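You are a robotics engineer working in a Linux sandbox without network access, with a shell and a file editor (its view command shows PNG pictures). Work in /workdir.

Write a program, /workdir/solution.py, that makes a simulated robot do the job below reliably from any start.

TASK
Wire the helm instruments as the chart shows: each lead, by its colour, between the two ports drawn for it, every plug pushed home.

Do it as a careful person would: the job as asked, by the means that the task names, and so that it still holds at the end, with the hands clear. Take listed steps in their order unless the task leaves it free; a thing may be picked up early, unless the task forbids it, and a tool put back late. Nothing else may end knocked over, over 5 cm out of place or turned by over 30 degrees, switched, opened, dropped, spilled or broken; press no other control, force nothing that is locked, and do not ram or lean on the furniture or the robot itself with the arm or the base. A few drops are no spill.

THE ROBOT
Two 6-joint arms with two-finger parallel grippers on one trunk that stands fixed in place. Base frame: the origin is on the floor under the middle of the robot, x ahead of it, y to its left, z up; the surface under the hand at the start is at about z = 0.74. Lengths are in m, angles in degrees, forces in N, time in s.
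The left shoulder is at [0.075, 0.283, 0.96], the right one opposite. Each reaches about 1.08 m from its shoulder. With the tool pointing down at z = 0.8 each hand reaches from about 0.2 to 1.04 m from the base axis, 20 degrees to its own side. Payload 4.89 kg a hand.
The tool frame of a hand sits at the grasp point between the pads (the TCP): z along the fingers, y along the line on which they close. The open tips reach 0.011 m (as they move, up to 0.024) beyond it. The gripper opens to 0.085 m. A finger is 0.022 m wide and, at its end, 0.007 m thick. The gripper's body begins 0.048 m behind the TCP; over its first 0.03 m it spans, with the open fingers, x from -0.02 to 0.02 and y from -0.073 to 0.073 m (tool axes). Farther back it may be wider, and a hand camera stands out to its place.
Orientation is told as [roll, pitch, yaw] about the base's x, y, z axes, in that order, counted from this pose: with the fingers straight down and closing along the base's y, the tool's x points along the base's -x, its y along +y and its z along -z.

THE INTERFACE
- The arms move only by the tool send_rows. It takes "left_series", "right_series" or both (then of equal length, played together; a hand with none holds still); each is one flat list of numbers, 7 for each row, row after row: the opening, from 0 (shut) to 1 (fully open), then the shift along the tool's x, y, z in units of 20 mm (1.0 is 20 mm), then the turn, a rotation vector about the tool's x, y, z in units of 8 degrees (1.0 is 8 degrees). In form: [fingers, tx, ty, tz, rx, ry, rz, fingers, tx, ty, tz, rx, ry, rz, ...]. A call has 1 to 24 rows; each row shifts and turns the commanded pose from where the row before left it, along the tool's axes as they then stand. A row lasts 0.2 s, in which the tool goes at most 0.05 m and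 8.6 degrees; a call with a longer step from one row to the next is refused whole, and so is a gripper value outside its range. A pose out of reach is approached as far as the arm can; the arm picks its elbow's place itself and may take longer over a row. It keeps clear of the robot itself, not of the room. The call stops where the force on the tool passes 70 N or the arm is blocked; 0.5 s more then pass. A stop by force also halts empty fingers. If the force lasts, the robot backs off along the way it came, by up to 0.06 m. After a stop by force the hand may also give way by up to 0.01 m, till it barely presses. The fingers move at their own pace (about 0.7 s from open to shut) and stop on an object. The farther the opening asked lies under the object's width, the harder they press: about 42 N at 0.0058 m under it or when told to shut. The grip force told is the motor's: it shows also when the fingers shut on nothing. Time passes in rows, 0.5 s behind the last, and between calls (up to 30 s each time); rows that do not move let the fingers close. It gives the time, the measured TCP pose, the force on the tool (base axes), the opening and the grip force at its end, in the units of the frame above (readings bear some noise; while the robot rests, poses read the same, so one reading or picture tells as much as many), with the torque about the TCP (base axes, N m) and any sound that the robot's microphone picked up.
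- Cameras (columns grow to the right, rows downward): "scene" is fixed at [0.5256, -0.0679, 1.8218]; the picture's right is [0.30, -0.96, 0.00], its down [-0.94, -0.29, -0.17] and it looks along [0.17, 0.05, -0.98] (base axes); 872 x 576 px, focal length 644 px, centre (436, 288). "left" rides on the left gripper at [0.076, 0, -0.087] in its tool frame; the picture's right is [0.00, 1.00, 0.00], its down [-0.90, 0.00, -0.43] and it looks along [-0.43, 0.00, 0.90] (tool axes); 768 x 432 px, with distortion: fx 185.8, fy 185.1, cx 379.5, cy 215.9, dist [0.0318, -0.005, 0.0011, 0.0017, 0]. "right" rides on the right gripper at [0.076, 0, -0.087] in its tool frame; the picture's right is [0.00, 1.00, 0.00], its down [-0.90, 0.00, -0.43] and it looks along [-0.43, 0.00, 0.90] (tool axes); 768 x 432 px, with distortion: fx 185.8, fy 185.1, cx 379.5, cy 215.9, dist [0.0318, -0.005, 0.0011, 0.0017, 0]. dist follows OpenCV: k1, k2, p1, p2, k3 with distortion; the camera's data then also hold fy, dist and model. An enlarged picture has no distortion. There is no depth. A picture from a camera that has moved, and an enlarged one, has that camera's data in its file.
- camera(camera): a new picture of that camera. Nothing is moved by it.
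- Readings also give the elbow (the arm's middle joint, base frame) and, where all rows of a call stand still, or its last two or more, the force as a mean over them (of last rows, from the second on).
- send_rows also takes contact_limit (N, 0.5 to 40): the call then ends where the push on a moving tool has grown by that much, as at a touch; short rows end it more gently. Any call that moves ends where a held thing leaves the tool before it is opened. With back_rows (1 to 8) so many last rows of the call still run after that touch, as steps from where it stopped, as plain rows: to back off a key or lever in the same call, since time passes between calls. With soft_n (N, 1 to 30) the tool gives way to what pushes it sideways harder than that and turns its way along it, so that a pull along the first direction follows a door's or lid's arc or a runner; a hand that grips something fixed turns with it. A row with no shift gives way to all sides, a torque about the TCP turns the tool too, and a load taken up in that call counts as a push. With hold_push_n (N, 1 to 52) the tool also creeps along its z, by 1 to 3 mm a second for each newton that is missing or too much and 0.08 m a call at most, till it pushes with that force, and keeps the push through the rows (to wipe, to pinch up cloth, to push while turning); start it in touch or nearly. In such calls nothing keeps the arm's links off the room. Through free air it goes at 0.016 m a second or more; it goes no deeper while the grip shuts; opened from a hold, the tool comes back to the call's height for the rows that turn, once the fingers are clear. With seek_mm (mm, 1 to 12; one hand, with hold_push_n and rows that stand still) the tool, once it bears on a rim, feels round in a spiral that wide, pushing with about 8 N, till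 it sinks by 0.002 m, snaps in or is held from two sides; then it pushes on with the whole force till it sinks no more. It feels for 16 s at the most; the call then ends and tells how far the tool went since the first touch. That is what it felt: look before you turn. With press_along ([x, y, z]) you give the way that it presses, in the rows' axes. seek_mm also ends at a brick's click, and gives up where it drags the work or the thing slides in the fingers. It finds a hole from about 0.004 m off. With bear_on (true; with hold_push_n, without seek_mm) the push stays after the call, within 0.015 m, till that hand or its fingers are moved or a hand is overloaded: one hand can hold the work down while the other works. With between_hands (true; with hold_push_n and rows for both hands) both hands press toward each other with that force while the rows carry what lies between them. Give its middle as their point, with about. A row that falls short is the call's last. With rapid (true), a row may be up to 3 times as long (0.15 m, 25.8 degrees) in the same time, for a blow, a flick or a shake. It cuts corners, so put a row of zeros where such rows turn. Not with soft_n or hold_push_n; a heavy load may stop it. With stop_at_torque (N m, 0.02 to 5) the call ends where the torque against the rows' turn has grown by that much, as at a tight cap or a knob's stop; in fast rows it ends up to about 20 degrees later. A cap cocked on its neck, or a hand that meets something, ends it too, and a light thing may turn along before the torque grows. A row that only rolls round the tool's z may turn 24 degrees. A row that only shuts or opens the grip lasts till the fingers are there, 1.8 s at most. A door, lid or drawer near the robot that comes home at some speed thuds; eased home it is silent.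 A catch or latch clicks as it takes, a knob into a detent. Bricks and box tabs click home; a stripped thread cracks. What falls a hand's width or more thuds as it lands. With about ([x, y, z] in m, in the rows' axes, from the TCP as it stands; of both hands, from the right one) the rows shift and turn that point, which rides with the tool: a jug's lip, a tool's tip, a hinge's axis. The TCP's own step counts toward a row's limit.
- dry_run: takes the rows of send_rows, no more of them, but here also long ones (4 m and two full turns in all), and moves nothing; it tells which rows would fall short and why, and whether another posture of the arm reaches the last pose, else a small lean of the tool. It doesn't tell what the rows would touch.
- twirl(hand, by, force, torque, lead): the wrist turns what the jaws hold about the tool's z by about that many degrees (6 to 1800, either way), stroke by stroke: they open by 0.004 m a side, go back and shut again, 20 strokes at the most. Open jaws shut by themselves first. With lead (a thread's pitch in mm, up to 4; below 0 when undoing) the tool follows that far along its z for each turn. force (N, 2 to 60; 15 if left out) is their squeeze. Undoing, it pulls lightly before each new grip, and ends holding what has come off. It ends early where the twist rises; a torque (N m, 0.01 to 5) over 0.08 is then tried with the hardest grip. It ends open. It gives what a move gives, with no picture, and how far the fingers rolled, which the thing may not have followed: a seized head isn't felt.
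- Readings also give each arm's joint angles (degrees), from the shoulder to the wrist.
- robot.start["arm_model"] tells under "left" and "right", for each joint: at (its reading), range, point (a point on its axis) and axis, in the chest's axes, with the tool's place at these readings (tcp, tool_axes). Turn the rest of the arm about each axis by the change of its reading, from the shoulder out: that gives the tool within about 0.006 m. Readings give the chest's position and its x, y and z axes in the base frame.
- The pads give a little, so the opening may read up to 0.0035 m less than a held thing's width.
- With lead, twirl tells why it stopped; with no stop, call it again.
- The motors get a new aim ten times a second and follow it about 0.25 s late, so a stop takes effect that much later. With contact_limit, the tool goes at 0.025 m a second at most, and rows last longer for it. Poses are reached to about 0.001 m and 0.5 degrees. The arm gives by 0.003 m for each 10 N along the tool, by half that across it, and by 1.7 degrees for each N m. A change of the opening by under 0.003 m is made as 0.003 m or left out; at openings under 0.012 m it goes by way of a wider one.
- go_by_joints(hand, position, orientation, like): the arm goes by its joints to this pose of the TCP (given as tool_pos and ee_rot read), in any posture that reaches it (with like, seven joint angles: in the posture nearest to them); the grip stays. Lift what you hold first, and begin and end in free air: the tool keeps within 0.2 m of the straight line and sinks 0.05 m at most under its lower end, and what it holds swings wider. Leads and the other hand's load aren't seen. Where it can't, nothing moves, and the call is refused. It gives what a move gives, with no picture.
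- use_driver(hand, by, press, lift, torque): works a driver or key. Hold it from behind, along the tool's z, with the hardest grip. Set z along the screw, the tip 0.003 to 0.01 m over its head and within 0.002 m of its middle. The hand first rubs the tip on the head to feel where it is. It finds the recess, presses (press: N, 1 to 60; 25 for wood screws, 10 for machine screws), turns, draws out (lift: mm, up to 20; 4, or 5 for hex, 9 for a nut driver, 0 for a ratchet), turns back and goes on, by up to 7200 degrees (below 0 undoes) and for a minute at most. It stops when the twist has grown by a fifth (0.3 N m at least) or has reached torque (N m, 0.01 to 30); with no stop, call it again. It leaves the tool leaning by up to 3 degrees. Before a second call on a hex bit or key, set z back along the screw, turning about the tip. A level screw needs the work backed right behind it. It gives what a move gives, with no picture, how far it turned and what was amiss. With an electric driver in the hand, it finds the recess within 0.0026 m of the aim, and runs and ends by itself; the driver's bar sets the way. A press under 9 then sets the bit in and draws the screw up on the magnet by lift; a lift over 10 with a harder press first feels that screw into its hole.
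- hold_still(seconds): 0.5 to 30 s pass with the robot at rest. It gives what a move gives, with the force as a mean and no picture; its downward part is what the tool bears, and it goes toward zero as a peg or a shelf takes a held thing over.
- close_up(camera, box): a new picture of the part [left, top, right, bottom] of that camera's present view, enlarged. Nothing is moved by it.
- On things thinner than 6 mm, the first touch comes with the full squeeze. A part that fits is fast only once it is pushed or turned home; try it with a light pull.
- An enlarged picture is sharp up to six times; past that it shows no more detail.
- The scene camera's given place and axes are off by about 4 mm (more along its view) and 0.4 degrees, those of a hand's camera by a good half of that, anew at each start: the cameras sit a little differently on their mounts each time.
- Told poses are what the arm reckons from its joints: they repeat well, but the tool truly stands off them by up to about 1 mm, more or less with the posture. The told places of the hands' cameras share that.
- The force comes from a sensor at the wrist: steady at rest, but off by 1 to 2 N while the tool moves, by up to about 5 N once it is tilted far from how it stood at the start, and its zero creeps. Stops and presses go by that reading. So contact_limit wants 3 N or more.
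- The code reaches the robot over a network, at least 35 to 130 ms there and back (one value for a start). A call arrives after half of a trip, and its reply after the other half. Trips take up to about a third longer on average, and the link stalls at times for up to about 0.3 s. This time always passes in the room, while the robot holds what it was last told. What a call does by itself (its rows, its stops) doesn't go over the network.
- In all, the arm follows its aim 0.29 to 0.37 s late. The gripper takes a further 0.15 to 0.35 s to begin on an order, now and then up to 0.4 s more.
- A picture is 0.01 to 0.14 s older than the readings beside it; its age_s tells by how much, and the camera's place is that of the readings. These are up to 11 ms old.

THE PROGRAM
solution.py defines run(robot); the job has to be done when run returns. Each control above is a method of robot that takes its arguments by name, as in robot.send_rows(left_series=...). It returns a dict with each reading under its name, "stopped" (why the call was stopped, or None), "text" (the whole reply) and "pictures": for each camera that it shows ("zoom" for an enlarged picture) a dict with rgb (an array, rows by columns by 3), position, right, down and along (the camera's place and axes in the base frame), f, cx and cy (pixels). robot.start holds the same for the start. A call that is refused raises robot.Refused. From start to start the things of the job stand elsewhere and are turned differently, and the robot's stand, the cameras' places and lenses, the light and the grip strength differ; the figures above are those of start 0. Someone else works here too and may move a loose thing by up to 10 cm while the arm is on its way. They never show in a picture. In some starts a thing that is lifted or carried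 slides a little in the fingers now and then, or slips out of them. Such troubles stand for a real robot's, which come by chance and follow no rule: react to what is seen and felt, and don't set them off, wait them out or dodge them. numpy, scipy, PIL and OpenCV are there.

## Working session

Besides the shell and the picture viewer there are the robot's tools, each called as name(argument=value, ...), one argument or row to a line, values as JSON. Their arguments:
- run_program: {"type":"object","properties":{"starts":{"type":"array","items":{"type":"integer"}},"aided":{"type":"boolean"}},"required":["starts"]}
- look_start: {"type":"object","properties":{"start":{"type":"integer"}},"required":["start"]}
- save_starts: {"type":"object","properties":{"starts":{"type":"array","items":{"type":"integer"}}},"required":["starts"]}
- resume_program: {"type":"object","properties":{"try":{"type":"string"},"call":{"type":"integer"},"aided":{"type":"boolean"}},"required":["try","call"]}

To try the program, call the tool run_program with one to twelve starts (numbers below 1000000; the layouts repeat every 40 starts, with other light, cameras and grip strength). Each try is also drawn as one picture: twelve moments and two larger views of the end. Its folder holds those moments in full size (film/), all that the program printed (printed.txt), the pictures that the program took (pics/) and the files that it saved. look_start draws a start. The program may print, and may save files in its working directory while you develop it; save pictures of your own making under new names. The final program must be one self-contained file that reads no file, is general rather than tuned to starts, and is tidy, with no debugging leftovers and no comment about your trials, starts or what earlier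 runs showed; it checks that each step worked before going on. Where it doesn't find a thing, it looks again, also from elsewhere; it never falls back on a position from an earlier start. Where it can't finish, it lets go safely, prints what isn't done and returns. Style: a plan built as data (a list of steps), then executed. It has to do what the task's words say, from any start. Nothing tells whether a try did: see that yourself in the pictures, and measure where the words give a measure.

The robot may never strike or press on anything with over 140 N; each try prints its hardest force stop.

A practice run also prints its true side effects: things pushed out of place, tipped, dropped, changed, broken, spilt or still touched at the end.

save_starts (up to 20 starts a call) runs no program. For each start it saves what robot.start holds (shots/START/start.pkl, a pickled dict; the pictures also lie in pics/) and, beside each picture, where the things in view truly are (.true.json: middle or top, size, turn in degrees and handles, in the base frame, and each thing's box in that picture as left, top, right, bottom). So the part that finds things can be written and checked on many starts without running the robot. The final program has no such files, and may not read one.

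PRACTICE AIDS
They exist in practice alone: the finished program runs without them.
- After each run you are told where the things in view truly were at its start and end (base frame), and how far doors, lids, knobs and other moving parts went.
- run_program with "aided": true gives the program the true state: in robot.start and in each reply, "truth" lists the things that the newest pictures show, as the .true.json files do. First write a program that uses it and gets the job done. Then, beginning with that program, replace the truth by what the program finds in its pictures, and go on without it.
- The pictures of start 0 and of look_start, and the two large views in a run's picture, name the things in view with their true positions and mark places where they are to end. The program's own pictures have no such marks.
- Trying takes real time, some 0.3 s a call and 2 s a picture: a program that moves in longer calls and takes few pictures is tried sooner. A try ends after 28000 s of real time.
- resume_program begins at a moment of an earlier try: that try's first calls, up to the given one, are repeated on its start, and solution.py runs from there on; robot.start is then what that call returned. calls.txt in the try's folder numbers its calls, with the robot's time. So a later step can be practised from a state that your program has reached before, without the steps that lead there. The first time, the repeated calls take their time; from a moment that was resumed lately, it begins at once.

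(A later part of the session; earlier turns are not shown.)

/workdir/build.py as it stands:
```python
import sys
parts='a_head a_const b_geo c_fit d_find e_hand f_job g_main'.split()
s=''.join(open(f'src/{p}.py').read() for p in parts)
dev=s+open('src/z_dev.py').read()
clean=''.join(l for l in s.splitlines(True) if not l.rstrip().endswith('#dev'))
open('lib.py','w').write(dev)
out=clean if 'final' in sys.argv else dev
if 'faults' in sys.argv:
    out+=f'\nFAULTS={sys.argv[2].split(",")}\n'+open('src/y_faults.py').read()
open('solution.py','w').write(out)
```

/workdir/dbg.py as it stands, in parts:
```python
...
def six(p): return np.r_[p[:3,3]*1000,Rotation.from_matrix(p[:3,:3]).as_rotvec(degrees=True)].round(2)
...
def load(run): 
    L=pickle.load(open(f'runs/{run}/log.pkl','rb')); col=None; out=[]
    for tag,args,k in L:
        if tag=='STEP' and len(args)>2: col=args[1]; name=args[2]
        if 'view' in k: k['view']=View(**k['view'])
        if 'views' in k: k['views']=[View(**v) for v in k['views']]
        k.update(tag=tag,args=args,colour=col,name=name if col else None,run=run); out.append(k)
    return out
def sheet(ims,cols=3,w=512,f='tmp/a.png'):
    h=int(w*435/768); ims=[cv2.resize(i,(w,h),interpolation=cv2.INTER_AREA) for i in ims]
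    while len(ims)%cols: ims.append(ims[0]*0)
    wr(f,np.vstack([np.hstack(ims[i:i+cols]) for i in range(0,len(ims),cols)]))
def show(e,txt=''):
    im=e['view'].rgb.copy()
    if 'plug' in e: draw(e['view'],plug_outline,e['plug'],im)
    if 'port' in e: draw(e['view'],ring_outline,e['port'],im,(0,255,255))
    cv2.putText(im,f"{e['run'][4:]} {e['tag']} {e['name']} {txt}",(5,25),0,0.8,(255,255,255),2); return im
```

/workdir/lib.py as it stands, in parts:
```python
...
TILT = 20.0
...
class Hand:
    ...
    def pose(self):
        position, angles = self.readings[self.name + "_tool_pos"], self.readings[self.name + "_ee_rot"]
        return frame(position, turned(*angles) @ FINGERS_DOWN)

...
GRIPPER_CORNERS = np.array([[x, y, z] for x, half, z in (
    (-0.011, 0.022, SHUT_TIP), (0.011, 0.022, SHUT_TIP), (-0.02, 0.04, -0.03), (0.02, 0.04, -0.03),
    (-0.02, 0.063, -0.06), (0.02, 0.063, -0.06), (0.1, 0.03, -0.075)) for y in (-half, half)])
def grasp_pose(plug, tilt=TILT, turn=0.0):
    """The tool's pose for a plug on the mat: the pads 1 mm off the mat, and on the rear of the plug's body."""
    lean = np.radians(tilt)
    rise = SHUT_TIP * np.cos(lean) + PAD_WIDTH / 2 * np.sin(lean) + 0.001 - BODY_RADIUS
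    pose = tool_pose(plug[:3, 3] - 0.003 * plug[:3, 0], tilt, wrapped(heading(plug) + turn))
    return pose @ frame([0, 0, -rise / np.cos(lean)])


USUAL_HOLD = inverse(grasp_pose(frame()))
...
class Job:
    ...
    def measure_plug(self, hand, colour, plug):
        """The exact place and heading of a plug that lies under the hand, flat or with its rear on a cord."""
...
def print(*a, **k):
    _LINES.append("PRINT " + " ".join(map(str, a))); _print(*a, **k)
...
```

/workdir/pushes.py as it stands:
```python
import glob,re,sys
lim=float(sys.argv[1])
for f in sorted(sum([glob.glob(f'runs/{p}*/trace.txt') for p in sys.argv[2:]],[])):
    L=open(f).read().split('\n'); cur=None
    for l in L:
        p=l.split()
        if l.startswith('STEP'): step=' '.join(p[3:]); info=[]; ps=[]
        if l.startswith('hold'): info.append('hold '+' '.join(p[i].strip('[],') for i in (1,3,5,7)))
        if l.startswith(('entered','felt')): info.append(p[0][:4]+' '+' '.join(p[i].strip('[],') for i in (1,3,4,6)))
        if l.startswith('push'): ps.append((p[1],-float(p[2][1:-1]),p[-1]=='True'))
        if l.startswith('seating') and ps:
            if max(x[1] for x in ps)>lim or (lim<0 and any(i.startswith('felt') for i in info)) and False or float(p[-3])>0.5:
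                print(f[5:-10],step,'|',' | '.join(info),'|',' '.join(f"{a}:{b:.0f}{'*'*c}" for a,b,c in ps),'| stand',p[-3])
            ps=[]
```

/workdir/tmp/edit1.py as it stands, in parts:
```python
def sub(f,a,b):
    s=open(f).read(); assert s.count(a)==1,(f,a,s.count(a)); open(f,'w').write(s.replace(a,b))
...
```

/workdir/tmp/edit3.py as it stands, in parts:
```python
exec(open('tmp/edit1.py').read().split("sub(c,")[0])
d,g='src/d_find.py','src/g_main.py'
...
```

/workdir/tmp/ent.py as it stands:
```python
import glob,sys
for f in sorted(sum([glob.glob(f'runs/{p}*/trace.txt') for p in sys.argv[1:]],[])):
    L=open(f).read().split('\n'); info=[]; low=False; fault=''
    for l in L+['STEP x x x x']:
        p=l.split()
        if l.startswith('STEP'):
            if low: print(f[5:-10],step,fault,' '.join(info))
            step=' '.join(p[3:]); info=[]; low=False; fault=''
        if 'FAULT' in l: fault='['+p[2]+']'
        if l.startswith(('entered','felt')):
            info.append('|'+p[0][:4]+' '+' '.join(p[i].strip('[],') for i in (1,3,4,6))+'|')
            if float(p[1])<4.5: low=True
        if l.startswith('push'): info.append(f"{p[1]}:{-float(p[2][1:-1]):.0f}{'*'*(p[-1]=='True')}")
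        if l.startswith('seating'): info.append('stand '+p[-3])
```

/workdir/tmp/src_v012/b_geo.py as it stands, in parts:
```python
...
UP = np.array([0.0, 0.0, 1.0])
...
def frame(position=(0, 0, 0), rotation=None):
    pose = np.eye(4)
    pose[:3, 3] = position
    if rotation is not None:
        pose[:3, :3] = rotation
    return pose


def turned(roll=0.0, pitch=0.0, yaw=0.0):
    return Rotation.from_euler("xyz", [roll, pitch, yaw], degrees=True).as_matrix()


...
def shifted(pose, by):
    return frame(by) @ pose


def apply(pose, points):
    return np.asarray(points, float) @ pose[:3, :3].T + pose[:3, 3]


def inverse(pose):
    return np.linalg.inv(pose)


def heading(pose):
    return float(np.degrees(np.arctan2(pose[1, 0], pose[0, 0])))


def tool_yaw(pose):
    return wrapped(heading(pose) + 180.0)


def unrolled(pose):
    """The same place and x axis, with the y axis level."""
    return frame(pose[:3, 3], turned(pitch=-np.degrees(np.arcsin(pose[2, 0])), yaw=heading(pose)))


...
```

run_program(
  starts=[35,58,66,71,103,119],
)

```text
start 35: the program ran to its end; ended at 1093 s after 525 calls; force stops 0; side effects: none; picture: runs/013_start35/film.png
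truly, at the start (base frame, m): red instrument lead middle [0.63, -0.16, 0.755]; red instrument plug middle [0.629, 0.124, 0.76], turned 1.0 degrees; red instrument plug middle [0.63, -0.445, 0.76], turned 1.0 degrees; yellow instrument lead middle [0.674, -0.07, 0.755]; yellow instrument plug middle [0.674, 0.214, 0.76], turned 1.0 degrees; yellow instrument plug middle [0.675, -0.355, 0.76], turned 1.0 degrees; blue instrument lead middle [0.719, -0.14, 0.755]; blue instrument plug middle [0.719, 0.144, 0.76], turned 1.0 degrees; blue instrument plug middle [0.72, -0.425, 0.76], turned 1.0 degrees; green instrument lead middle [0.765, -0.05, 0.755]; green instrument plug middle [0.765, 0.234, 0.76], turned 2.0 degrees; green instrument plug middle [0.765, -0.335, 0.76], turned 1.0 degrees
truly, at the end (base frame, m): red instrument lead middle [0.734, 0.044, 0.772]; red instrument plug middle [0.842, 0.244, 0.797], turned -98.0 degrees; red instrument plug middle [0.841, -0.103, 0.797], turned 55.0 degrees; yellow instrument lead middle [0.743, -0.223, 0.78]; yellow instrument plug middle [0.842, -0.049, 0.797], turned -91.0 degrees; yellow instrument plug middle [0.842, -0.442, 0.797], turned -93.0 degrees; blue instrument lead middle [0.75, -0.185, 0.775]; blue instrument plug middle [0.842, -0.157, 0.797], turned -101.0 degrees; blue instrument plug middle [0.842, -0.353, 0.797], turned -90.0 degrees; green instrument lead middle [0.728, -0.1, 0.771]; green instrument plug middle [0.842, 0.041, 0.797], turned -74.0 degrees; green instrument plug middle [0.842, -0.212, 0.797], turned 105.0 degrees
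truly, parts that move: watermaker seacock turns from 0 (shut) to 90 (open) degrees: -0 at the start, -0 to -0 on the way, -0 at the end
FAULT board PLOTTER DATA
[ 0.005 -0.063  0.   ]
Trouble: the green plug is not where it seemed to be.
FAULT short RADIO DATA
Trouble: the green plug is not home in RADIO DATA.
Trouble: the green plug sticks in the mouth of RADIO DATA.
FAULT miss PLOTTER DEPTH
[0.     0.0013 0.0025]
FAULT plug SOUNDER DEPTH
[ 0.034 -0.043  0.   ]
Trouble: the blue plug is not where it seemed to be.
FAULT crowded PLOTTER GPS
Trouble: the yellow plug had to be laid down for a better hold.
FAULT short AERIAL GPS
Trouble: the yellow plug is not home in AERIAL GPS.
FAULT drop PLOTTER POWER
Trouble: the plug slipped out of the fingers.
FAULT board SUPPLY 12 V
[0.021 0.024 0.   ]
Trouble: the board has been moved.
All leads are wired.

start 58: the program ran to its end; ended at 970 s after 466 calls; force stops 0; side effects: none; picture: runs/013_start58/film.png
truly, at the start (base frame, m): red instrument lead middle [0.572, -0.066, 0.755]; red instrument plug middle [0.575, 0.218, 0.76], turned 1.0 degrees; red instrument plug middle [0.569, -0.351, 0.76], turned 1.0 degrees; yellow instrument lead middle [0.617, 0.024, 0.755]; yellow instrument plug middle [0.621, 0.308, 0.76], turned 1.0 degrees; yellow instrument plug middle [0.615, -0.261, 0.76], turned 1.0 degrees; blue instrument lead middle [0.661, -0.047, 0.755]; blue instrument plug middle [0.665, 0.237, 0.76], turned 0.0 degrees; blue instrument plug middle [0.66, -0.332, 0.76], turned 0.0 degrees; green instrument lead middle [0.708, 0.042, 0.755]; green instrument plug middle [0.711, 0.327, 0.76], turned 1.0 degrees; green instrument plug middle [0.706, -0.242, 0.76], turned 0.0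 degrees; helm instrument board middle [0.713, -0.008, 0.803], turned -91.0 degrees
truly, at the end (base frame, m): red instrument lead middle [0.677, 0.14, 0.77]; red instrument plug middle [0.788, 0.336, 0.797], turned 88.0 degrees; red instrument plug middle [0.784, -0.011, 0.797], turned 69.0 degrees; yellow instrument lead middle [0.674, -0.151, 0.773]; yellow instrument plug middle [0.785, 0.042, 0.797], turned -86.0 degrees; yellow instrument plug middle [0.781, -0.35, 0.797], turned -94.0 degrees; blue instrument lead middle [0.689, -0.095, 0.771]; blue instrument plug middle [0.784, -0.065, 0.797], turned -103.0 degrees; blue instrument plug middle [0.782, -0.261, 0.797], turned -98.0 degrees; green instrument lead middle [0.663, -0.026, 0.768]; green instrument plug middle [0.786, 0.133, 0.797], turned -58.0 degrees; green instrument plug middle [0.783, -0.12, 0.797], turned 102.0 degrees
truly, parts that move: watermaker seacock turns from 0 (shut) to 90 (open) degrees: -0 at the start, -0 to -0 on the way, -0 at the end
FAULT board PLOTTER DATA
[ 0.007 -0.086  0.   ]
Trouble: the green plug is not where it seemed to be.
FAULT short RADIO DATA
Trouble: the green plug is not home in RADIO DATA.
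FAULT miss PLOTTER DEPTH
[ 0.      0.0009 -0.0026]
FAULT plug SOUNDER DEPTH
[0.056 0.02  0.   ]
FAULT crowded PLOTTER GPS
Trouble: the yellow plug had to be laid down for a better hold.
FAULT short AERIAL GPS
Trouble: the yellow plug is not home in AERIAL GPS.
FAULT drop PLOTTER POWER
Trouble: the plug slipped out of the fingers.
FAULT board SUPPLY 12 V
[ 0.039 -0.087  0.   ]
Trouble: the red plug is not where it seemed to be.
All leads are wired.

start 66: the program ran to its end; ended at 1286 s after 590 calls; force stops 0; side effects: none; picture: runs/013_start66/film.png
truly, at the start (base frame, m): red instrument lead middle [0.558, -0.075, 0.755]; red instrument plug middle [0.561, 0.209, 0.76], turned 0.0 degrees; red instrument plug middle [0.555, -0.36, 0.76], turned 0.0 degrees; yellow instrument lead middle [0.604, 0.014, 0.755]; yellow instrument plug middle [0.607, 0.298, 0.76], turned 0.0 degrees; yellow instrument plug middle [0.601, -0.271, 0.76], turned 0.0 degrees; blue instrument lead middle [0.648, -0.057, 0.755]; blue instrument plug middle [0.651, 0.228, 0.76], turned 0.0 degrees; blue instrument plug middle [0.645, -0.341, 0.76], turned 0.0 degrees; green instrument lead middle [0.694, 0.033, 0.755]; green instrument plug middle [0.698, 0.317, 0.76], turned 1.0 degrees; green instrument plug middle [0.692, -0.252, 0.76], turned 0.0 degrees
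truly, at the end (base frame, m): red instrument lead middle [0.661, 0.132, 0.772]; red instrument plug middle [0.775, 0.326, 0.797], turned -96.0 degrees; red instrument plug middle [0.771, -0.022, 0.797], turned -100.0 degrees; yellow instrument lead middle [0.661, -0.152, 0.777]; yellow instrument plug middle [0.772, 0.032, 0.797], turned 77.0 degrees; yellow instrument plug middle [0.767, -0.36, 0.797], turned -94.0 degrees; blue instrument lead middle [0.653, -0.135, 0.772]; blue instrument plug middle [0.77, -0.075, 0.797], turned -92.0 degrees; blue instrument plug middle [0.768, -0.272, 0.797], turned -90.0 degrees; green instrument lead middle [0.652, -0.035, 0.771]; green instrument plug middle [0.773, 0.123, 0.796], turned -71.0 degrees; green instrument plug middle [0.77, -0.13, 0.797], turned -94.0 degrees
truly, parts that move: watermaker seacock turns from 0 (shut) to 90 (open) degrees: -0 at the start, -0 to -0 on the way, -0 at the end
FAULT late drop PLOTTER DATA
Trouble: the plug slipped out of the fingers.
FAULT crowded RADIO DATA
Trouble: the green plug had to be laid down for a better hold.
FAULT board PLOTTER DEPTH
[-0.038 -0.032  0.   ]
Trouble: the board has been moved.
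Trouble: the plug has slid in the fingers.
FAULT short SOUNDER DEPTH
Trouble: the blue plug is not home in SOUNDER DEPTH.
Trouble: the blue plug sticks in the mouth of SOUNDER DEPTH.
FAULT drop PLOTTER GPS
Trouble: the plug slipped out of the fingers.
FAULT crowded AERIAL GPS
Trouble: the yellow plug had to be laid down for a better hold.
FAULT miss PLOTTER POWER
[ 0.      0.0017 -0.0022]
FAULT late drop SUPPLY 12 V
Trouble: the plug slipped out of the fingers.
All leads are wired.

start 71: the program ran to its end; ended at 1132 s after 532 calls; force stops 0; side effects: none; picture: runs/013_start71/film.png
truly, at the start (base frame, m): red instrument lead middle [0.664, -0.116, 0.755]; red instrument plug middle [0.668, 0.168, 0.76], turned 0.0 degrees; red instrument plug middle [0.661, -0.401, 0.76], turned 0.0 degrees; yellow instrument lead middle [0.71, -0.027, 0.755]; yellow instrument plug middle [0.714, 0.257, 0.76], turned 0.0 degrees; yellow instrument plug middle [0.707, -0.312, 0.76], turned 0.0 degrees; blue instrument lead middle [0.754, -0.098, 0.755]; blue instrument plug middle [0.758, 0.187, 0.76], turned 0.0 degrees; blue instrument plug middle [0.751, -0.382, 0.76], turned 0.0 degrees; green instrument lead middle [0.801, -0.008, 0.755]; green instrument plug middle [0.805, 0.276, 0.76], turned 1.0 degrees; green instrument plug middle [0.797, -0.293, 0.76], turned 0.0 degrees
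truly, at the end (base frame, m): red instrument lead middle [0.767, 0.091, 0.772]; red instrument plug middle [0.882, 0.285, 0.797], turned -102.0 degrees; red instrument plug middle [0.876, -0.063, 0.797], turned -14.0 degrees; yellow instrument lead middle [0.767, -0.19, 0.777]; yellow instrument plug middle [0.877, -0.009, 0.797], turned -87.0 degrees; yellow instrument plug middle [0.871, -0.401, 0.797], turned -93.0 degrees; blue instrument lead middle [0.753, -0.184, 0.772]; blue instrument plug middle [0.875, -0.116, 0.797], turned -92.0 degrees; blue instrument plug middle [0.872, -0.313, 0.796], turned -90.0 degrees; green instrument lead middle [0.758, -0.082, 0.772]; green instrument plug middle [0.878, 0.082, 0.796], turned -83.0 degrees; green instrument plug middle [0.875, -0.171, 0.797], turned -155.0 degrees
truly, parts that move: watermaker seacock turns from 0 (shut) to 90 (open) degrees: -0 at the start, -0 to -0 on the way, -0 at the end
FAULT drop PLOTTER DATA
Trouble: the plug slipped out of the fingers.
FAULT late drop RADIO DATA
Trouble: the plug slipped out of the fingers.
FAULT crowded PLOTTER DEPTH
Trouble: the blue plug had to be laid down for a better hold.
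FAULT board SOUNDER DEPTH
[ 0.017 -0.038  0.   ]
Trouble: the board has been moved.
FAULT plug PLOTTER GPS
[0.09  0.029 0.   ]
Trouble: the fingers did not close on the yellow plug alone.
Trouble: the yellow plug had to be laid down for a better hold.
FAULT late drop AERIAL GPS
Trouble: the plug slipped out of the fingers.
FAULT short PLOTTER POWER
Trouble: the red plug is not home in PLOTTER POWER.
FAULT drop SUPPLY 12 V
Trouble: the plug slipped out of the fingers.
All leads are wired.

start 103: the program ran to its end; ended at 1129 s after 547 calls; force stops 0; side effects: none; picture: runs/013_start103/film.png
truly, at the start (base frame, m): red instrument lead middle [0.612, -0.016, 0.755]; red instrument plug middle [0.61, 0.268, 0.76], turned 2.0 degrees; red instrument plug middle [0.615, -0.301, 0.76], turned 2.0 degrees; yellow instrument lead middle [0.656, 0.074, 0.755]; yellow instrument plug middle [0.654, 0.359, 0.76], turned 2.0 degrees; yellow instrument plug middle [0.659, -0.21, 0.76], turned 2.0 degrees; blue instrument lead middle [0.701, 0.004, 0.755]; blue instrument plug middle [0.7, 0.289, 0.76], turned 1.0 degrees; blue instrument plug middle [0.705, -0.28, 0.76], turned 2.0 degrees; green instrument lead middle [0.746, 0.095, 0.755]; green instrument plug middle [0.744, 0.379, 0.76], turned 2.0 degrees; green instrument plug middle [0.749, -0.19, 0.76], turned 1.0 degrees; helm instrument board middle [0.752, 0.045, 0.803], turned -90.0 degrees
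truly, at the end (base frame, m): red instrument lead middle [0.712, 0.192, 0.772]; red instrument plug middle [0.821, 0.39, 0.797], turned -111.0 degrees; red instrument plug middle [0.823, 0.042, 0.797], turned -76.0 degrees; yellow instrument lead middle [0.721, -0.082, 0.775]; yellow instrument plug middle [0.823, 0.096, 0.796], turned -73.0 degrees; yellow instrument plug middle [0.826, -0.296, 0.797], turned -92.0 degrees; blue instrument lead middle [0.72, -0.049, 0.775]; blue instrument plug middle [0.824, -0.011, 0.797], turned 90.0 degrees; blue instrument plug middle [0.825, -0.208, 0.797], turned -89.0 degrees; green instrument lead middle [0.703, 0.022, 0.771]; green instrument plug middle [0.822, 0.187, 0.796], turned -83.0 degrees; green instrument plug middle [0.824, -0.066, 0.797], turned -119.0 degrees
truly, parts that move: watermaker seacock turns from 0 (shut) to 90 (open) degrees: -0 at the start, -0 to -0 on the way, -0 at the end
FAULT drop PLOTTER DATA
Trouble: the plug slipped out of the fingers.
FAULT late drop RADIO DATA
Trouble: the plug slipped out of the fingers.
FAULT crowded PLOTTER DEPTH
Trouble: the blue plug had to be laid down for a better hold.
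Trouble: the plug has slid in the fingers.
FAULT board SOUNDER DEPTH
[-0.023  0.021  0.   ]
Trouble: the board has been moved.
FAULT plug PLOTTER GPS
[-0.024  0.052  0.   ]
Trouble: the yellow plug is not where it seemed to be.
FAULT late drop AERIAL GPS
Trouble: the plug slipped out of the fingers.
FAULT short PLOTTER POWER
Trouble: the red plug is not home in PLOTTER POWER.
FAULT drop SUPPLY 12 V
Trouble: the plug slipped out of the fingers.
All leads are wired.

start 119: the program ran to its end; ended at 1097 s after 516 calls; force stops 0; side effects: none; picture: runs/013_start119/film.png
truly, at the start (base frame, m): red instrument lead middle [0.58, -0.16, 0.755]; red instrument plug middle [0.579, 0.124, 0.76], turned 1.0 degrees; red instrument plug middle [0.58, -0.445, 0.76], turned 1.0 degrees; yellow instrument lead middle [0.624, -0.07, 0.755]; yellow instrument plug middle [0.624, 0.214, 0.76], turned 1.0 degrees; yellow instrument plug middle [0.625, -0.355, 0.76], turned 1.0 degrees; blue instrument lead middle [0.669, -0.14, 0.755]; blue instrument plug middle [0.669, 0.144, 0.76], turned 1.0 degrees; blue instrument plug middle [0.67, -0.425, 0.76], turned 1.0 degrees; green instrument lead middle [0.715, -0.05, 0.755]; green instrument plug middle [0.715, 0.234, 0.76], turned 2.0 degrees; green instrument plug middle [0.715, -0.335, 0.76], turned 1.0 degrees
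truly, at the end (base frame, m): red instrument lead middle [0.683, 0.044, 0.773]; red instrument plug middle [0.792, 0.244, 0.797], turned -101.0 degrees; red instrument plug middle [0.791, -0.104, 0.797], turned 59.0 degrees; yellow instrument lead middle [0.686, -0.231, 0.777]; yellow instrument plug middle [0.791, -0.05, 0.797], turned -66.0 degrees; yellow instrument plug middle [0.791, -0.442, 0.797], turned -92.0 degrees; blue instrument lead middle [0.669, -0.232, 0.772]; blue instrument plug middle [0.791, -0.157, 0.797], turned -91.0 degrees; blue instrument plug middle [0.791, -0.354, 0.797], turned -89.0 degrees; green instrument lead middle [0.672, -0.122, 0.772]; green instrument plug middle [0.791, 0.041, 0.797], turned -86.0 degrees; green instrument plug middle [0.791, -0.212, 0.797], turned -156.0 degrees
truly, parts that move: watermaker seacock turns from 0 (shut) to 90 (open) degrees: -0 at the start, -0 to -0 on the way, -0 at the end
FAULT drop PLOTTER DATA
Trouble: the plug slipped out of the fingers.
FAULT late drop RADIO DATA
Trouble: the plug slipped out of the fingers.
FAULT crowded PLOTTER DEPTH
Trouble: the blue plug had to be laid down for a better hold.
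FAULT board SOUNDER DEPTH
[ 0.035 -0.038  0.   ]
Trouble: the blue plug is not where it seemed to be.
FAULT plug PLOTTER GPS
[-0.002 -0.086  0.   ]
Trouble: the yellow plug is not where it seemed to be.
FAULT late drop AERIAL GPS
Trouble: the plug slipped out of the fingers.
FAULT short PLOTTER POWER
Trouble: the red plug is not home in PLOTTER POWER.
Trouble: the red plug sticks in the mouth of PLOTTER POWER.
FAULT drop SUPPLY 12 V
Trouble: the plug slipped out of the fingers.
All leads are wired.
```

```bash
cd /workdir && python3 pushes.py 28 013 | cut -c1-260; python3 tmp/ent.py 013 | cut -c1-240; python3 stats.py 013 | grep -v "^ent z \|^stand " | cut -c1-200
```

```text
013_start103 PLOTTER POWER 0 | hold -1.7 -0.4 -0.7 0.682 | ente 0.1 0.3 0.7 0.5 | hold -0.9 -0.9 -3.6 0.653 | 0.0:5 0.2:12 0.6:16 4.7:8 | stand 3.7
013_start35 AERIAL GPS 0 | hold 0.5 0.1 -1.6 0.605 | ente 3.8 0.1 0.4 0.4 | hold 0.4 0.0 -1.2 0.648 | 3.8:5 4.2:9 5.9:12 | stand 1.8
013_start58 RADIO DATA 0 | hold -0.3 -0.0 -1.2 0.816 | ente 2.9 0.1 -0.4 0.1 | hold -0.5 0.1 -0.9 0.664 | 2.9:6 3.0:10 3.3:17 6.7:12 | stand 1.6
013_start66 PLOTTER DEPTH 2 | hold 3.2 4.3 6.6 0.579 | ente 4.3 0.2 0.0 0.6 | felt 9.8 0.7 4.1 -0.0 | 4.3:7 4.3:12 4.4:20 9.9:5 10.1:11 10.2:17 10.7:21 11.3:24 12.4:28 15.7:24 16.1:29* | stand -0.5
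013_start103 PLOTTER GPS 1  |ente 2.9 -0.4 -0.2 0.0| 2.9:5 3.0:11 3.2:19 |felt 6.7 -0.5 1.1 1.0| 6.8:5 6.8:13 7.6:18 9.8:17 11.6:16 12.0:23* stand -0.1
013_start103 PLOTTER POWER 0 [short] |ente 0.1 0.3 0.7 0.5| 0.0:5 0.2:12 0.6:16 4.7:8 stand 3.7
013_start119 PLOTTER DATA 1  |ente 4.4 0.1 -0.2 0.4| 4.5:4 6.0:6 6.5:10 7.6:15 8.2:18 10.8:16 12.4:19 12.5:24* stand -0.2
013_start35 PLOTTER DATA 1  |ente 4.0 0.4 0.3 0.3| 4.0:5 4.2:8 5.8:12 6.7:16 7.4:20 10.2:16 11.7:19 11.7:26* stand -0.3
013_start35 PLOTTER GPS 1  |ente 4.0 0.6 0.3 0.3| 4.5:5 6.5:6 7.4:8 9.1:10 11.6:9 12.4:15* 12.4:19* stand -0.2
013_start35 AERIAL GPS 0 [short] |ente 3.8 0.1 0.4 0.4| 3.8:5 4.2:9 5.9:12 stand 1.8
013_start58 RADIO DATA 0 [short] |ente 2.9 0.1 -0.4 0.1| 2.9:6 3.0:10 3.3:17 6.7:12 stand 1.6
013_start58 PLOTTER DEPTH 0 [miss] |ente 1.4 -0.6 -1.3 0.3| 1.4:7 1.4:10 1.5:17 1.5:23 |felt 12.4 -0.7 2.5 -0.5| 12.4:8* 12.3:12* 12.4:19* stand -0.3
013_start58 PLOTTER GPS 1  |ente 3.3 -0.0 -0.3 0.1| 3.2:6 3.4:10 3.5:14 6.5:13 7.0:16 8.0:21 11.6:15 11.8:19* stand -0.3
013_start66 RADIO DATA 1  |ente 3.3 -0.2 0.1 0.4| 3.4:5 5.8:6 6.4:9 7.5:13 9.8:10 11.8:12 11.9:18* stand -0.2
013_start66 PLOTTER DEPTH 1  |ente 3.4 -0.1 -1.5 0.3| 3.5:7 3.5:13 3.6:18 |felt 3.4 -1.5 -9.0 0.3|
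013_start66 PLOTTER DEPTH 2  |ente 4.3 0.2 0.0 0.6| 4.3:7 4.3:12 4.4:20 |felt 9.8 0.7 4.1 -0.0| 9.9:5 10.1:11 10.2:17 10.7:21 11.3:24 12.4:28 15.7:24 16.1:29* stand -0.5
013_start66 PLOTTER POWER 0 [miss] |ente 3.5 -1.1 0.7 0.1| 3.4:7 3.6:11 3.7:17 4.1:21 |felt 8.7 -3.2 2.5 2.4| 8.6:7 8.6:11 8.8:15 11.7:14 13.5:15 13.5:20* stand 0.3
013_start103 maxpush 23 grip 45 snaps 8 other heard {'thud'} [('PLOTTER DEPTH', [-6.5, 1.9, -2.0]), ('SOUNDER DEPTH', [2.8, 0.8, 6.2])]
013_start119 maxpush 24 grip 38 snaps 8 other heard {'thud'} [('PLOTTER POWER', [1.5, 1.5, 8.8])]
013_start35 maxpush 27 grip 40 snaps 8 other heard set() []
013_start58 maxpush 26 grip 31 snaps 8 other heard set() [('AERIAL GPS', [5.6, 0.8, -17.2])]
013_start66 maxpush 29 grip 41 snaps 8 other heard {'thud'} [('PLOTTER DEPTH', [2.6, 4.8, 11.5]), ('PLOTTER DEPTH', [-1.0, 4.0, 19.9]), ('PLOTTER DEPTH', [3.2, 4.2, 6.6]), ('PLOTTER GPS', [3.1, 0.7, -
013_start71 maxpush 25 grip 39 snaps 8 other heard {'thud'} [('SUPPLY 12 V', [1.6, -0.0, -4.5])]
board n                  n 163 min    6.00 p5    8.00 med   10.00 p95   11.00 max   11.00
cal share                n  12 min    0.83 p5    0.85 med    0.90 p95    0.94 max    0.94
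check ring               n  48 min    0.97 p5    0.98 med    0.99 p95    0.99 max    0.99
check share              n  48 min    0.84 p5    0.86 med    0.94 p95    0.97 max    0.97
check standing           n  48 min   -0.10 p5    0.00 med    0.50 p95    0.86 max    0.90
connect ring             n  64 min    0.97 p5    0.98 med    0.98 p95    0.99 max    0.99
connect share            n  64 min    0.84 p5    0.87 med    0.93 p95    0.96 max    0.97
connect standing         n  64 min   -0.60 p5   -0.50 med   -0.10 p95    4.42 max    5.00
end depth                n  64 min    4.70 p5    6.02 med   12.20 p95   14.44 max   16.10
end force                n  64 min    8.10 p5   11.72 med   19.80 p95   26.92 max   28.70
ent depth                n  52 min    0.10 p5    2.90 med    6.70 p95    7.94 max    8.40
ent y                    n  52 min   -1.10 p5   -0.55 med    0.10 p95    0.43 max    0.85
hold pitch               n  62 min  -17.23 p5   -2.98 med   -1.23 p95    6.56 max   19.86
hold share               n  62 min    0.51 p5    0.60 med    0.72 p95    0.81 max    0.82
hold x                   n  62 min   -6.54 p5   -0.99 med    0.68 p95    2.75 max    5.60
hold z                   n  62 min   -0.89 p5   -0.40 med   -0.04 p95    1.85 max    4.80
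hover off                n  96 min    0.11 p5    1.01 med    3.39 p95   33.95 max   66.01
hover share              n  96 min    0.00 p5    0.23 med    0.96 p95    0.98 max    0.98
ring share               n  58 min    0.85 p5    0.86 med    0.92 p95    0.96 max    0.97
touch                    n  83 min   -4.40 p5   -3.00 med   -0.40 p95    0.50 max    1.10
```

View /workdir/runs/013_start66/film.png

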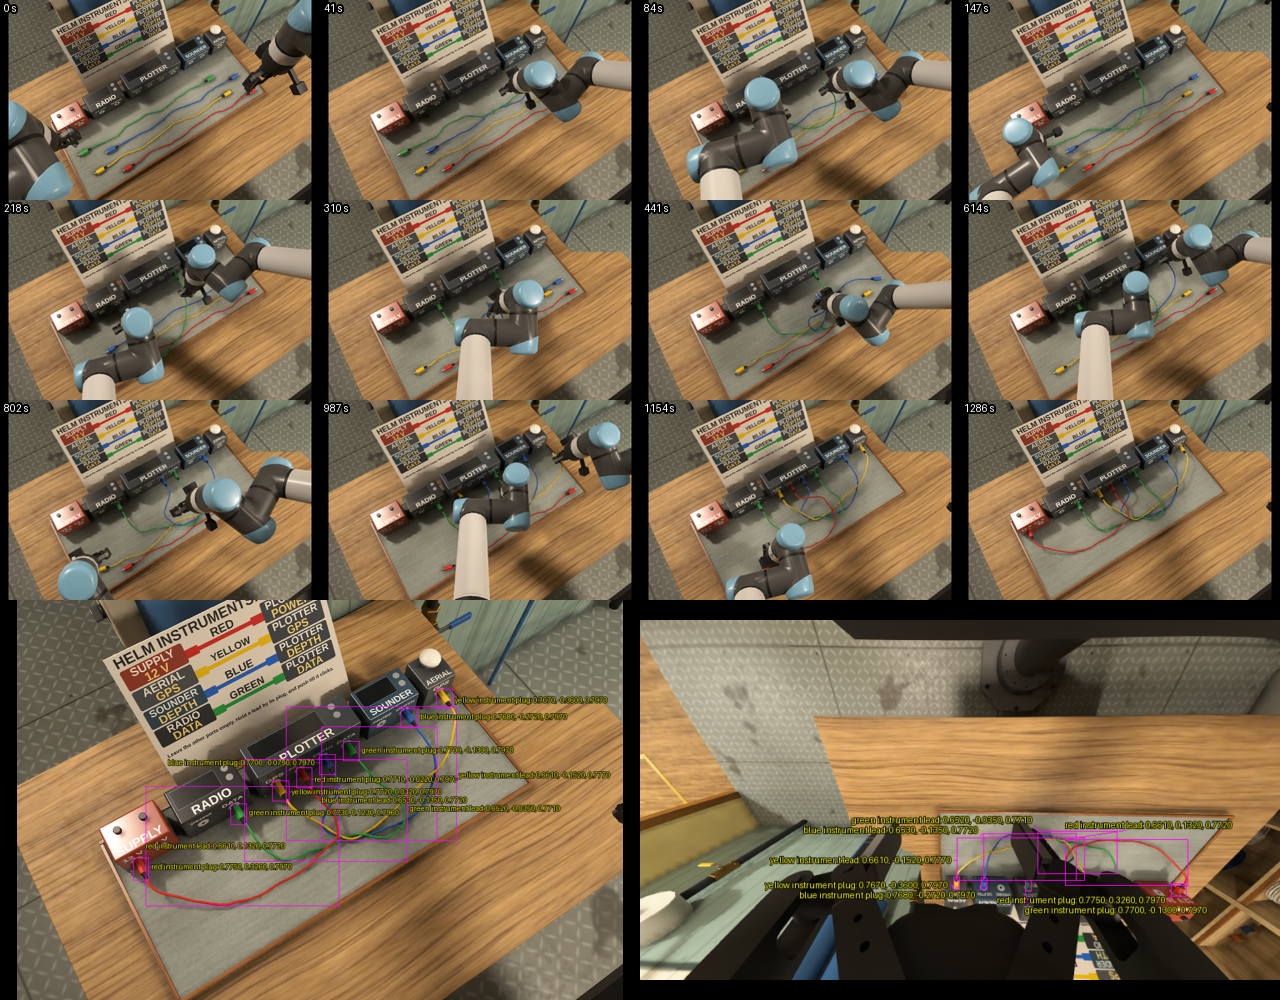

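```bash
cd /workdir && cat > tmp/hd.py <<'E'
import sys; sys.path.insert(0,'.')
from dbg import *
import glob
ims=[]
for d in sorted(glob.glob(f'runs/{sys.argv[1]}*')):
    for e in load(d[5:]):
        if e['tag']=='hold':
            s=six(e['args'][0])
            if abs(s[0])>2.5 or abs(s[4])>4: ims.append(show(e,f"{s[0]:.0f} {s[2]:.0f} {s[4]:.0f} {e['args'][1]:.2f}"))
print(len(ims)); sheet(ims[:12],3,520)
E
python3 tmp/hd.py 013; awk '/STEP connect blue PLOTTER DEPTH 0/,/STEP connect blue SOUNDER/' runs/013_start66/trace.txt | grep -v "^    \|^board\|^push" | cut -c1-200
```

```text
9
STEP connect blue PLOTTER DEPTH 0
plugs blue [(0.68, [652.0, 229.0], 89), (0.56, [644.0, -350.0], -91), (0.76, [653.0, 235.0], 83), (0.72, [645.0, -342.0], -85)]
PRINT FAULT board PLOTTER DEPTH
PRINT [-0.038 -0.032  0.   ]
hover 1 [28.6, -33.0, 2.1, 0.1, -2.4, 7.0] [652.1, 227.6, 761.4, 1.9, -1.9, 90.2] 0.804
hover 1 [0.9, -0.5, -0.8, -0.0, -1.0, -1.2] [652.5, 228.5, 760.6, 0.8, -0.8, 89.0] 0.966
touch -0.6
PRINT Trouble: the board has been moved.
STEP connect blue PLOTTER DEPTH 1
plugs blue [(0.52, [705.0, -16.0], -31), (0.72, [635.0, -349.0], -97), (0.71, [701.0, -7.0], -43)]
hover 1 [-6.0, -1.5, 4.9, -1.9, 19.7, 11.2] [695.5, -3.7, 764.7, 5.4, 19.2, -31.2] 0.963
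touch -4.4
steady [-147.0, 194.0, 78.8, 0.0, -180.0, -0.0] 0.537
sight [-0.5, 1.0, 0.2, -0.0, -0.0, -0.0] 0.907
hold [2.6, 0.2, 4.8, -0.2, 11.5, 1.3] 0.514
aimed [-29.4, 0.0, -0.5, 0.1, 0.3, 0.3] [0.3, 1.2, 0.3]
entered 3.4 [-22.3, -0.1, -1.5, 0.1, 0.3, 0.3] [-2.0, 0.6, 0.5]
felt 3.4 [-22.3, -1.5, -9.0, 2.6, 0.3, -0.4] [-7.3, -3.8, 2.1]
sight [0.0, -0.1, 0.3, -0.0, -0.0, -0.0] 0.911
hold [-1.0, -0.0, 4.1, -0.6, 19.9, 0.5] 0.727
PRINT Trouble: the plug has slid in the fingers.
STEP connect blue PLOTTER DEPTH 2
plugs blue [(0.76, [635.0, -353.0], -109), (0.66, [693.0, -97.0], -55), (0.58, [721.0, 493.0], -25), (0.8, [635.0, -349.0], -115), (0.78, [689.0, -82.0], -67)]
hover 1 [6.3, -3.8, 4.5, -1.9, 15.2, 14.5] [687.9, -89.5, 763.7, 7.0, 14.2, -51.8] 0.974
touch -3.7
steady [-147.0, 197.0, 78.8, 0.0, 180.0, 0.0] 0.537
sight [-0.4, 1.1, 0.3, 0.0, -0.0, -0.0] 0.922
hold [3.2, 0.6, 4.3, -0.0, 6.6, 1.7] 0.579
aimed [-29.9, 0.1, 0.3, 0.1, 0.1, -0.1] [0.4, 0.9, 0.5]
entered 4.3 [-21.4, 0.2, 0.0, 0.0, 0.6, -0.2] [-3.8, -0.9, 0.6]
felt 9.8 [-15.9, 0.7, 4.1, -0.1, -0.0, 1.4] [-2.4, 2.9, 0.4]
seating PLOTTER DEPTH [-14.2, 0.6, -0.0, 0.0, 1.1, -1.8] -0.5 0.978 0.943
STEP connect blue SOUNDER DEPTH 0
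```

View /workdir/tmp/a.png

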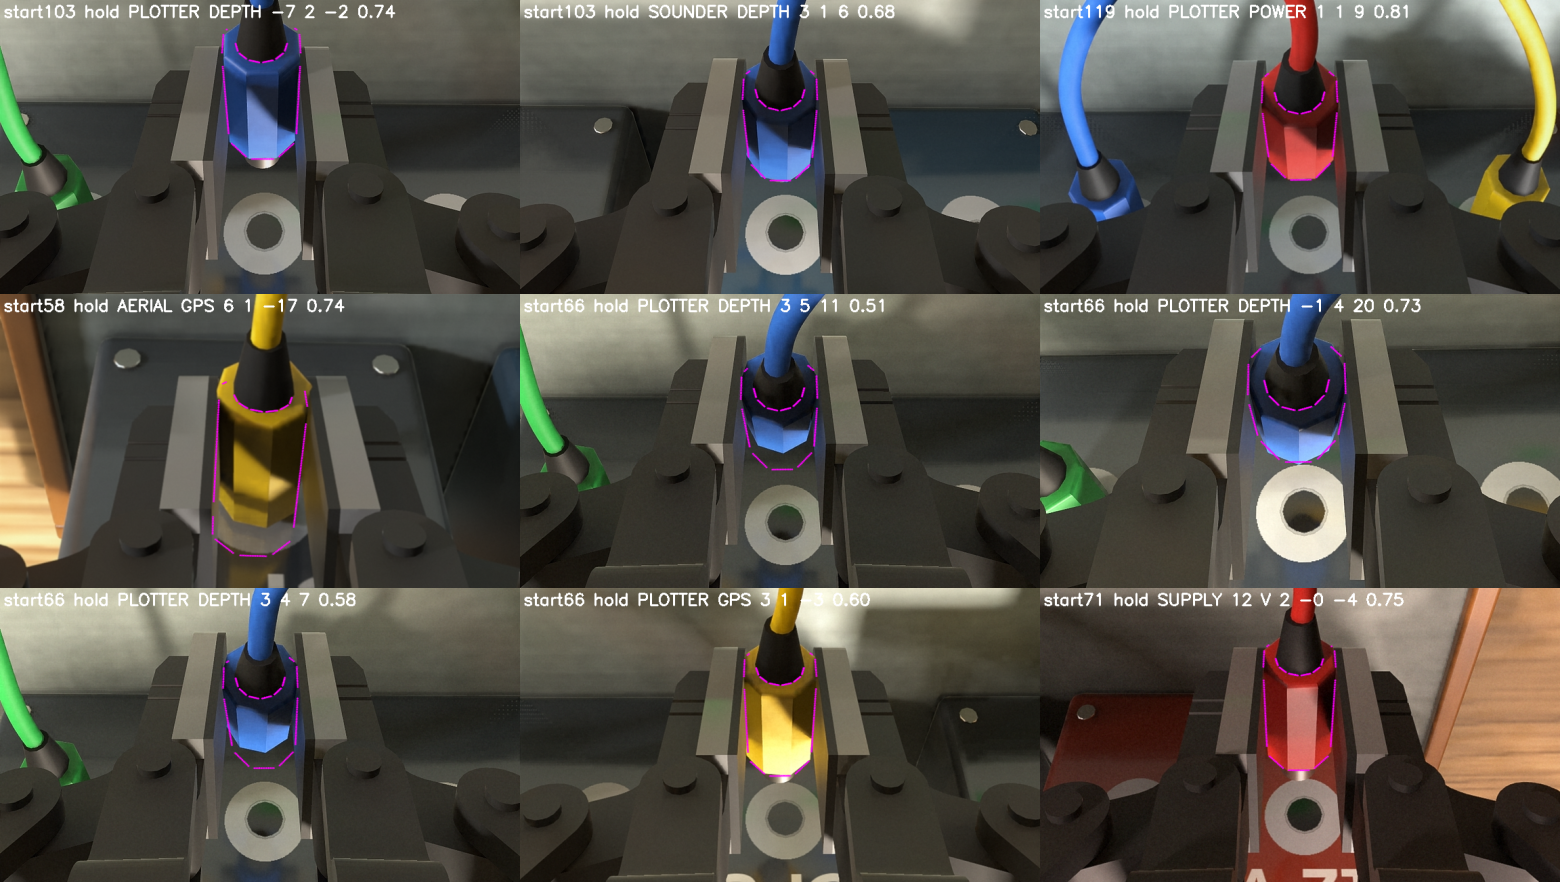

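```bash
cd /workdir && grep -h "^hover" runs/009*/trace.txt runs/008*/trace.txt | python3 -c "
import sys,re,numpy as np
from scipy.spatial.transform import Rotation as R
v=[]
for l in sys.stdin:
    s=eval(re.findall(r'\[[^\]]*\]',l)[1]); v.append(-np.degrees(np.arcsin(R.from_rotvec(s[3:],degrees=True).as_matrix()[2,0])))
print(np.percentile(v,[0,5,50,95,100]).round(1))"
grep -h -A1 "^hover" runs/013*/trace.txt | grep ^hover | python3 -c "
import sys,re,numpy as np
from scipy.spatial.transform import Rotation as R
v=[]
for l in sys.stdin:
    s=eval(re.findall(r'\[[^\]]*\]',l)[1]); p=-np.degrees(np.arcsin(R.from_rotvec(s[3:],degrees=True).as_matrix()[2,0]))
    if abs(p)>4 and float(l.split()[-1])>.4: v.append((round(p),s[2],l.split()[-1]))
print(v)"; sed -n '/def measure_plug/,/def check_hold/p' src/f_job.py | grep -v "#dev"
```

```text
[-1.  -0.3  0.5  1.7  3.2]
[(-6, 764.7, '0.901'), (7, 762.6, '0.966'), (9, 761.9, '0.956'), (20, 764.7, '0.963'), (15, 763.7, '0.974'), (19, 763.7, '0.456'), (21, 758.6, '0.502')]
    def measure_plug(self, hand, colour, plug):
        """The exact place and heading of a plug that lies under the hand, flat or with its rear on a cord."""
        view = hand.zoom([plug[:3, 3]], 45)
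        near = [pose for _, pose in find_plugs(view, self.board, colour) if distance(pose, plug) < 0.06]
        spread = [0.008, 0.008, 0.003, 2, 8]
        seen, share = fit_plug(view, colour, near[0] if near else plug, spread, 0.012, pitches=(0, 10, 20))
        if share < 0.4:
            self.rejected.append(plug)
            raise Trouble(f"the {colour} plug is not where it seemed to be")
        return frame(seen[:3, 3], turned(yaw=heading(seen)))

    def approach(self, colour, name, plug):
        """Hover over a plug and measure it, anew if it lies otherwise than it seemed. Returns its pose and grasp."""
        for _ in range(3):
            grasp = self.choose_grasp(plug, name)
            if not grasp:
                break
            hand, hover = grasp.hand, shifted(grasp_pose(plug, grasp.tilt, grasp.turn), 0.045 * UP)
            self.bring_over(hand, hover)
            hand.arrive(hover, 0.005, settle=1, contact_limit=8)
            seemed, plug = plug, self.measure_plug(hand, colour, plug)
            if (distance(plug, seemed) < 0.025 and abs(wrapped(heading(plug) - heading(seemed))) < 30
                    and self.can_take(grasp_pose(plug, grasp.tilt, grasp.turn))):
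                return plug, grasp
            hand.arrive(at_travel_height(hand.pose))
        self.rejected.append(plug)
        raise Trouble(f"no way was found to take the {colour} plug")

    def pick(self, colour, plug, grasp):
        """Take a plug off the mat by its body, drawing it back first so that its pin lifts no other cord.

        If the fingers find no room beside it, the next try is made in the other hold."""
        hand, target = grasp.hand, grasp_pose(plug, grasp.tilt, grasp.turn)
        hand.arrive(shifted(target, 0.022 * UP), 0.005, contact_limit=8)
        hand.move(shifted(target, -0.005 * UP), 0.0015, contact_limit=4)
        hand.shift(0.001 * UP)
        above = hand.pose[2, 3] - target[2, 3]
        self.crowded = not self.crowded
        if above > (0.003 if grasp.tilt else 0.007):
            raise Trouble(f"something lies in the fingers' way beside the {colour} plug")
        hand.grip(0.0)
        if abs(hand.gap - 2 * BODY_RADIUS) > 0.002:
            hand.grip(PICK_OPENING)
            raise Trouble(f"the fingers did not close on the {colour} plug alone")
        self.holder, self.crowded = hand, False
        rise = above * UP * (abs(above) > 0.003)
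        self.held = inverse(shifted(grasp_pose(frame(), grasp.tilt, 180.0 * (abs(grasp.turn) > 90)), rise))
        drawn_back = shifted(hand.pose, 0.008 * UP - 0.02 * plug[:3, 0])
        if self.can_take(drawn_back):
            self.carry(drawn_back)
        self.carry(shifted(hand.pose, 0.07 * UP))

    def check_hold(self):
```

```bash
cd /workdir && cat > tmp/edit4.py <<'E'
exec(open('tmp/edit1.py').read().split("sub(c,")[0])
b='src/b_geo.py'
sub(b,'''def tool_yaw(pose):''','''def dip(pose):
    """How far the x axis points below the level."""
    return float(-np.degrees(np.arcsin(pose[2, 0])))


def tool_yaw(pose):''')
sub(b,'turned(pitch=-np.degrees(np.arcsin(pose[2, 0])), yaw=heading(pose))','turned(pitch=dip(pose), yaw=heading(pose))')
sub(j,'''        """The exact place and heading of a plug that lies under the hand, flat or with its rear on a cord."""''','''        """The exact pose of a plug that lies under the hand, flat or with its rear on a cord."""''')
sub(j,'''        return frame(seen[:3, 3], turned(yaw=heading(seen)))
''','''        return seen if dip(seen) > 5 else frame(seen[:3, 3], turned(yaw=heading(seen)))
''')
sub(j,'''            seemed, plug = plug, self.measure_plug(hand, colour, plug)
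''','''            seemed, plug = plug, self.measure_plug(hand, colour, plug)
            if grasp.direct:
                grasp = replace(grasp, tilt=max(0.0, TILT - dip(plug)))
''')
sub(j,'(0.003 if grasp.tilt else 0.007)','(0.003 if grasp.direct else 0.007)')
sub(j,'''        self.held = inverse(shifted(grasp_pose(frame(), grasp.tilt, 180.0 * (abs(grasp.turn) > 90)), rise))
''','''        self.held = inverse(shifted(grasp_pose(plug, grasp.tilt, 180.0 * (abs(grasp.turn) > 90)), rise)) @ plug
''')
E
python3 tmp/edit4.py && python3 build.py && python3 -c "
from dbg import *
p=frame([.6,.2,.76],turned(yaw=80)); print(six(inverse(USUAL_HOLD)@inverse(grasp_pose(p))@p))
p=frame([.6,.2,.765],turned(pitch=18,yaw=80)); h=inverse(shifted(grasp_pose(p,2),-0.004*UP))@p; print(dip(p),six(inverse(USUAL_HOLD)@h), apply(inverse(h),GRIPPER_CORNERS[0]))
print(apply(inverse(USUAL_HOLD),GRIPPER_CORNERS[0]))
"; grep -n "DEPTH 1$" -A12 runs/013_start66/trace.txt | head -30 | cut -c1-150; grep -n " 2[0-9][0-9]\.[0-9] s\| 3[0-9][0-9]\.[0-9] s" runs/013_start66/calls.txt | sed -n '40,75p' | cut -d: -f2 | tr '\n' ';'
```

```text
[ 0.  0.  0.  0.  0. -0.]
18.0 [-2.3   0.    6.73 -0.   -0.    0.  ] [ 0.0108 -0.022  -0.0063]
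[ 0.0085 -0.022   0.0005]
196:STEP connect blue PLOTTER DEPTH 1
197-    t339.7 l n11  [0.6087, 0.3022, 0.9451] [-0.3, -20.2, -0.7] F[1.2, -1.1, -2.3] g0.0853 0.2  
198-    t339.7 r n11  [0.6034, -0.0565, 0.9451] [0.1, -20.0, -0.8] F[0.0, 0.2, 0.8] g0.0853 0.1  
199-board [783.3, -18.7, 796.8, 0.0, 0.0, -0.7] [0.942, 0.96, 0.96, 0.631, 0.967, 0.97, 0.976, 0.643, 0.955, 0.975, 0.93]
200-plugs blue [(0.52, [705.0, -16.0], -31), (0.72, [635.0, -349.0], -97), (0.71, [701.0, -7.0], -43)]
201-    t343.2 l n7  [0.3801, 0.3598, 1.0511] [0.3, -0.1, -0.1] F[0.2, -0.7, -0.6] g0.0853 0.1  
202-    t345.4 r n7  [0.6932, 0.0001, 0.9457] [-0.3, -19.9, -42.6] F[0.1, 0.8, 0.4] g0.0276 0.0  
203-    t350.9 r n26 {'contact_limit': 8} [0.6947, -0.0006, 0.8282] [0.2, -19.8, -42.8] F[-0.4, 1.2, 0.5] g0.0276 0.1  
204-    t352.0 r n26 {'contact_limit': 8} [0.6948, -0.0005, 0.8235] [0.3, -19.8, -42.8] F[0.3, 1.3, 0.5] g0.0276 0.0  
205-hover 1 [-6.0, -1.5, 4.9, -1.9, 19.7, 11.2] [695.5, -3.7, 764.7, 5.4, 19.2, -31.2] 0.963
206-    t355.1 r n4 {'contact_limit': 8} [0.6871, 0.0018, 0.8056] [0.1, -20.0, -31.6] F[0.4, 1.2, 0.6] g0.0276 0.2  
207-    t359.4 r n18 {'contact_limit': 4} [0.6871, 0.0018, 0.7792] [0.2, -20.0, -31.6] F[0.1, 1.2, 0.4] g0.0276 0.0  
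208-    t360.4 r n1  [0.687, 0.0018, 0.7793] [0.2, -20.0, -31.6] F[0.3, 1.3, 0.2] g0.0276 0.0  
--
356:STEP connect blue SOUNDER DEPTH 1
357-    t622.4 l n10  [0.6083, 0.3025, 0.9458] [0.2, -20.2, -1.1] F[1.0, -1.5, -1.7] g0.0853 0.1  
358-    t622.4 r n10  [0.6032, -0.0573, 0.9457] [0.0, -19.8, -0.6] F[0.3, 0.5, 0.3] g0.0853 0.1  
359-board [784.2, -19.5, 797.4, 0.0, 0.0, -0.7] [0.941, 0.958, 0.968, 0.651, 0.962, 0.967, 0.515, 0.631, 0.934, 0.539, 0.904]
360-    t625.7 l n7  [0.3799, 0.359, 1.0495] [-0.3, -0.3, 0.1] F[0.4, -0.2, -0.2] g0.0853 0.1  
361-    t628.0 r n8  [0.7373, -0.273, 0.946] [-0.2, -20.1, -0.5] F[0.2, 0.7, 0.4] g0.0267 0.1  
362-    t631.4 l n13  [0.6243, -0.0102, 0.9439] [0.3, 0.1, -0.6] F[0.2, -0.4, 0.4] g0.0 23.6  
363-board [784.4, -19.5, 798.0, 0.0, 0.0, -0.7] [0.919, 0.907, 0.957, 0.661, 0.93, 0.879, 0.627, 0.651, 0.977, 0.532, 0.93]
364-steady [-141.0, -16.0, 78.8, 0.0, -180.0, -0.0] 0.646
365-    t633.9 l n2  [0.6429, -0.0337, 0.8765] [-0.2, 0.2, -0.9] F[0.2, 0.2, -0.3] g0.0 23.4  
366-    t638.0 l n17 {'contact_limit': 8} [0.6432, -0.0337, 0.792] [0.2, -0.1, -0.8] F[-0.3, -0.2, 0.2] g0.0 23.5  
367-    t640.8 l n13 {'contact_limit': 4} [0.6432, -0.0339, 0.7761] [0.2, 0.0, -0.8] F[0.2, -0.2, 1.0] g0.0 23.6 stopped in row 11 (left hand): the fo
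368-    t642.7 l n6 {'hold_push_n': 35.0, 'bear_on': True} [0.6432, -0.0339, 0.776] [0.1, -0.1, -0.8] F[-8.6, 5.7, 33.9] g0.0 31.1  
134 283.5 s send_rows;135 283.5 s close_up;136 286.6 s send_rows;137 290.9 s send_rows;138 291.9 s send_rows;139 293.2 s send_rows;140 295.1 s send_rows;141 298.9 s send_rows;142 304.4 s send_rows;143 310.0 s send_rows;144 313.7 s send_rows;145 316.0 s send_rows;146 316.0 s camera;147 316.1 s camera;148 319.1 s send_rows;149 320.2 s send_rows;150 320.2 s camera;151 325.6 s send_rows;152 331.2 s send_rows;153 332.6 s send_rows;154 333.5 s send_rows;155 334.8 s send_rows;156 336.6 s send_rows;157 339.7 s send_rows;158 339.7 s camera;159 339.8 s camera;160 343.2 s send_rows;161 345.4 s send_rows;162 350.9 s send_rows;163 352.0 s send_rows;164 352.1 s close_up;165 355.1 s send_rows;166 359.4 s send_rows;167 360.4 s send_rows;168 361.7 s send_rows;169 363.7 s send_rows;
```

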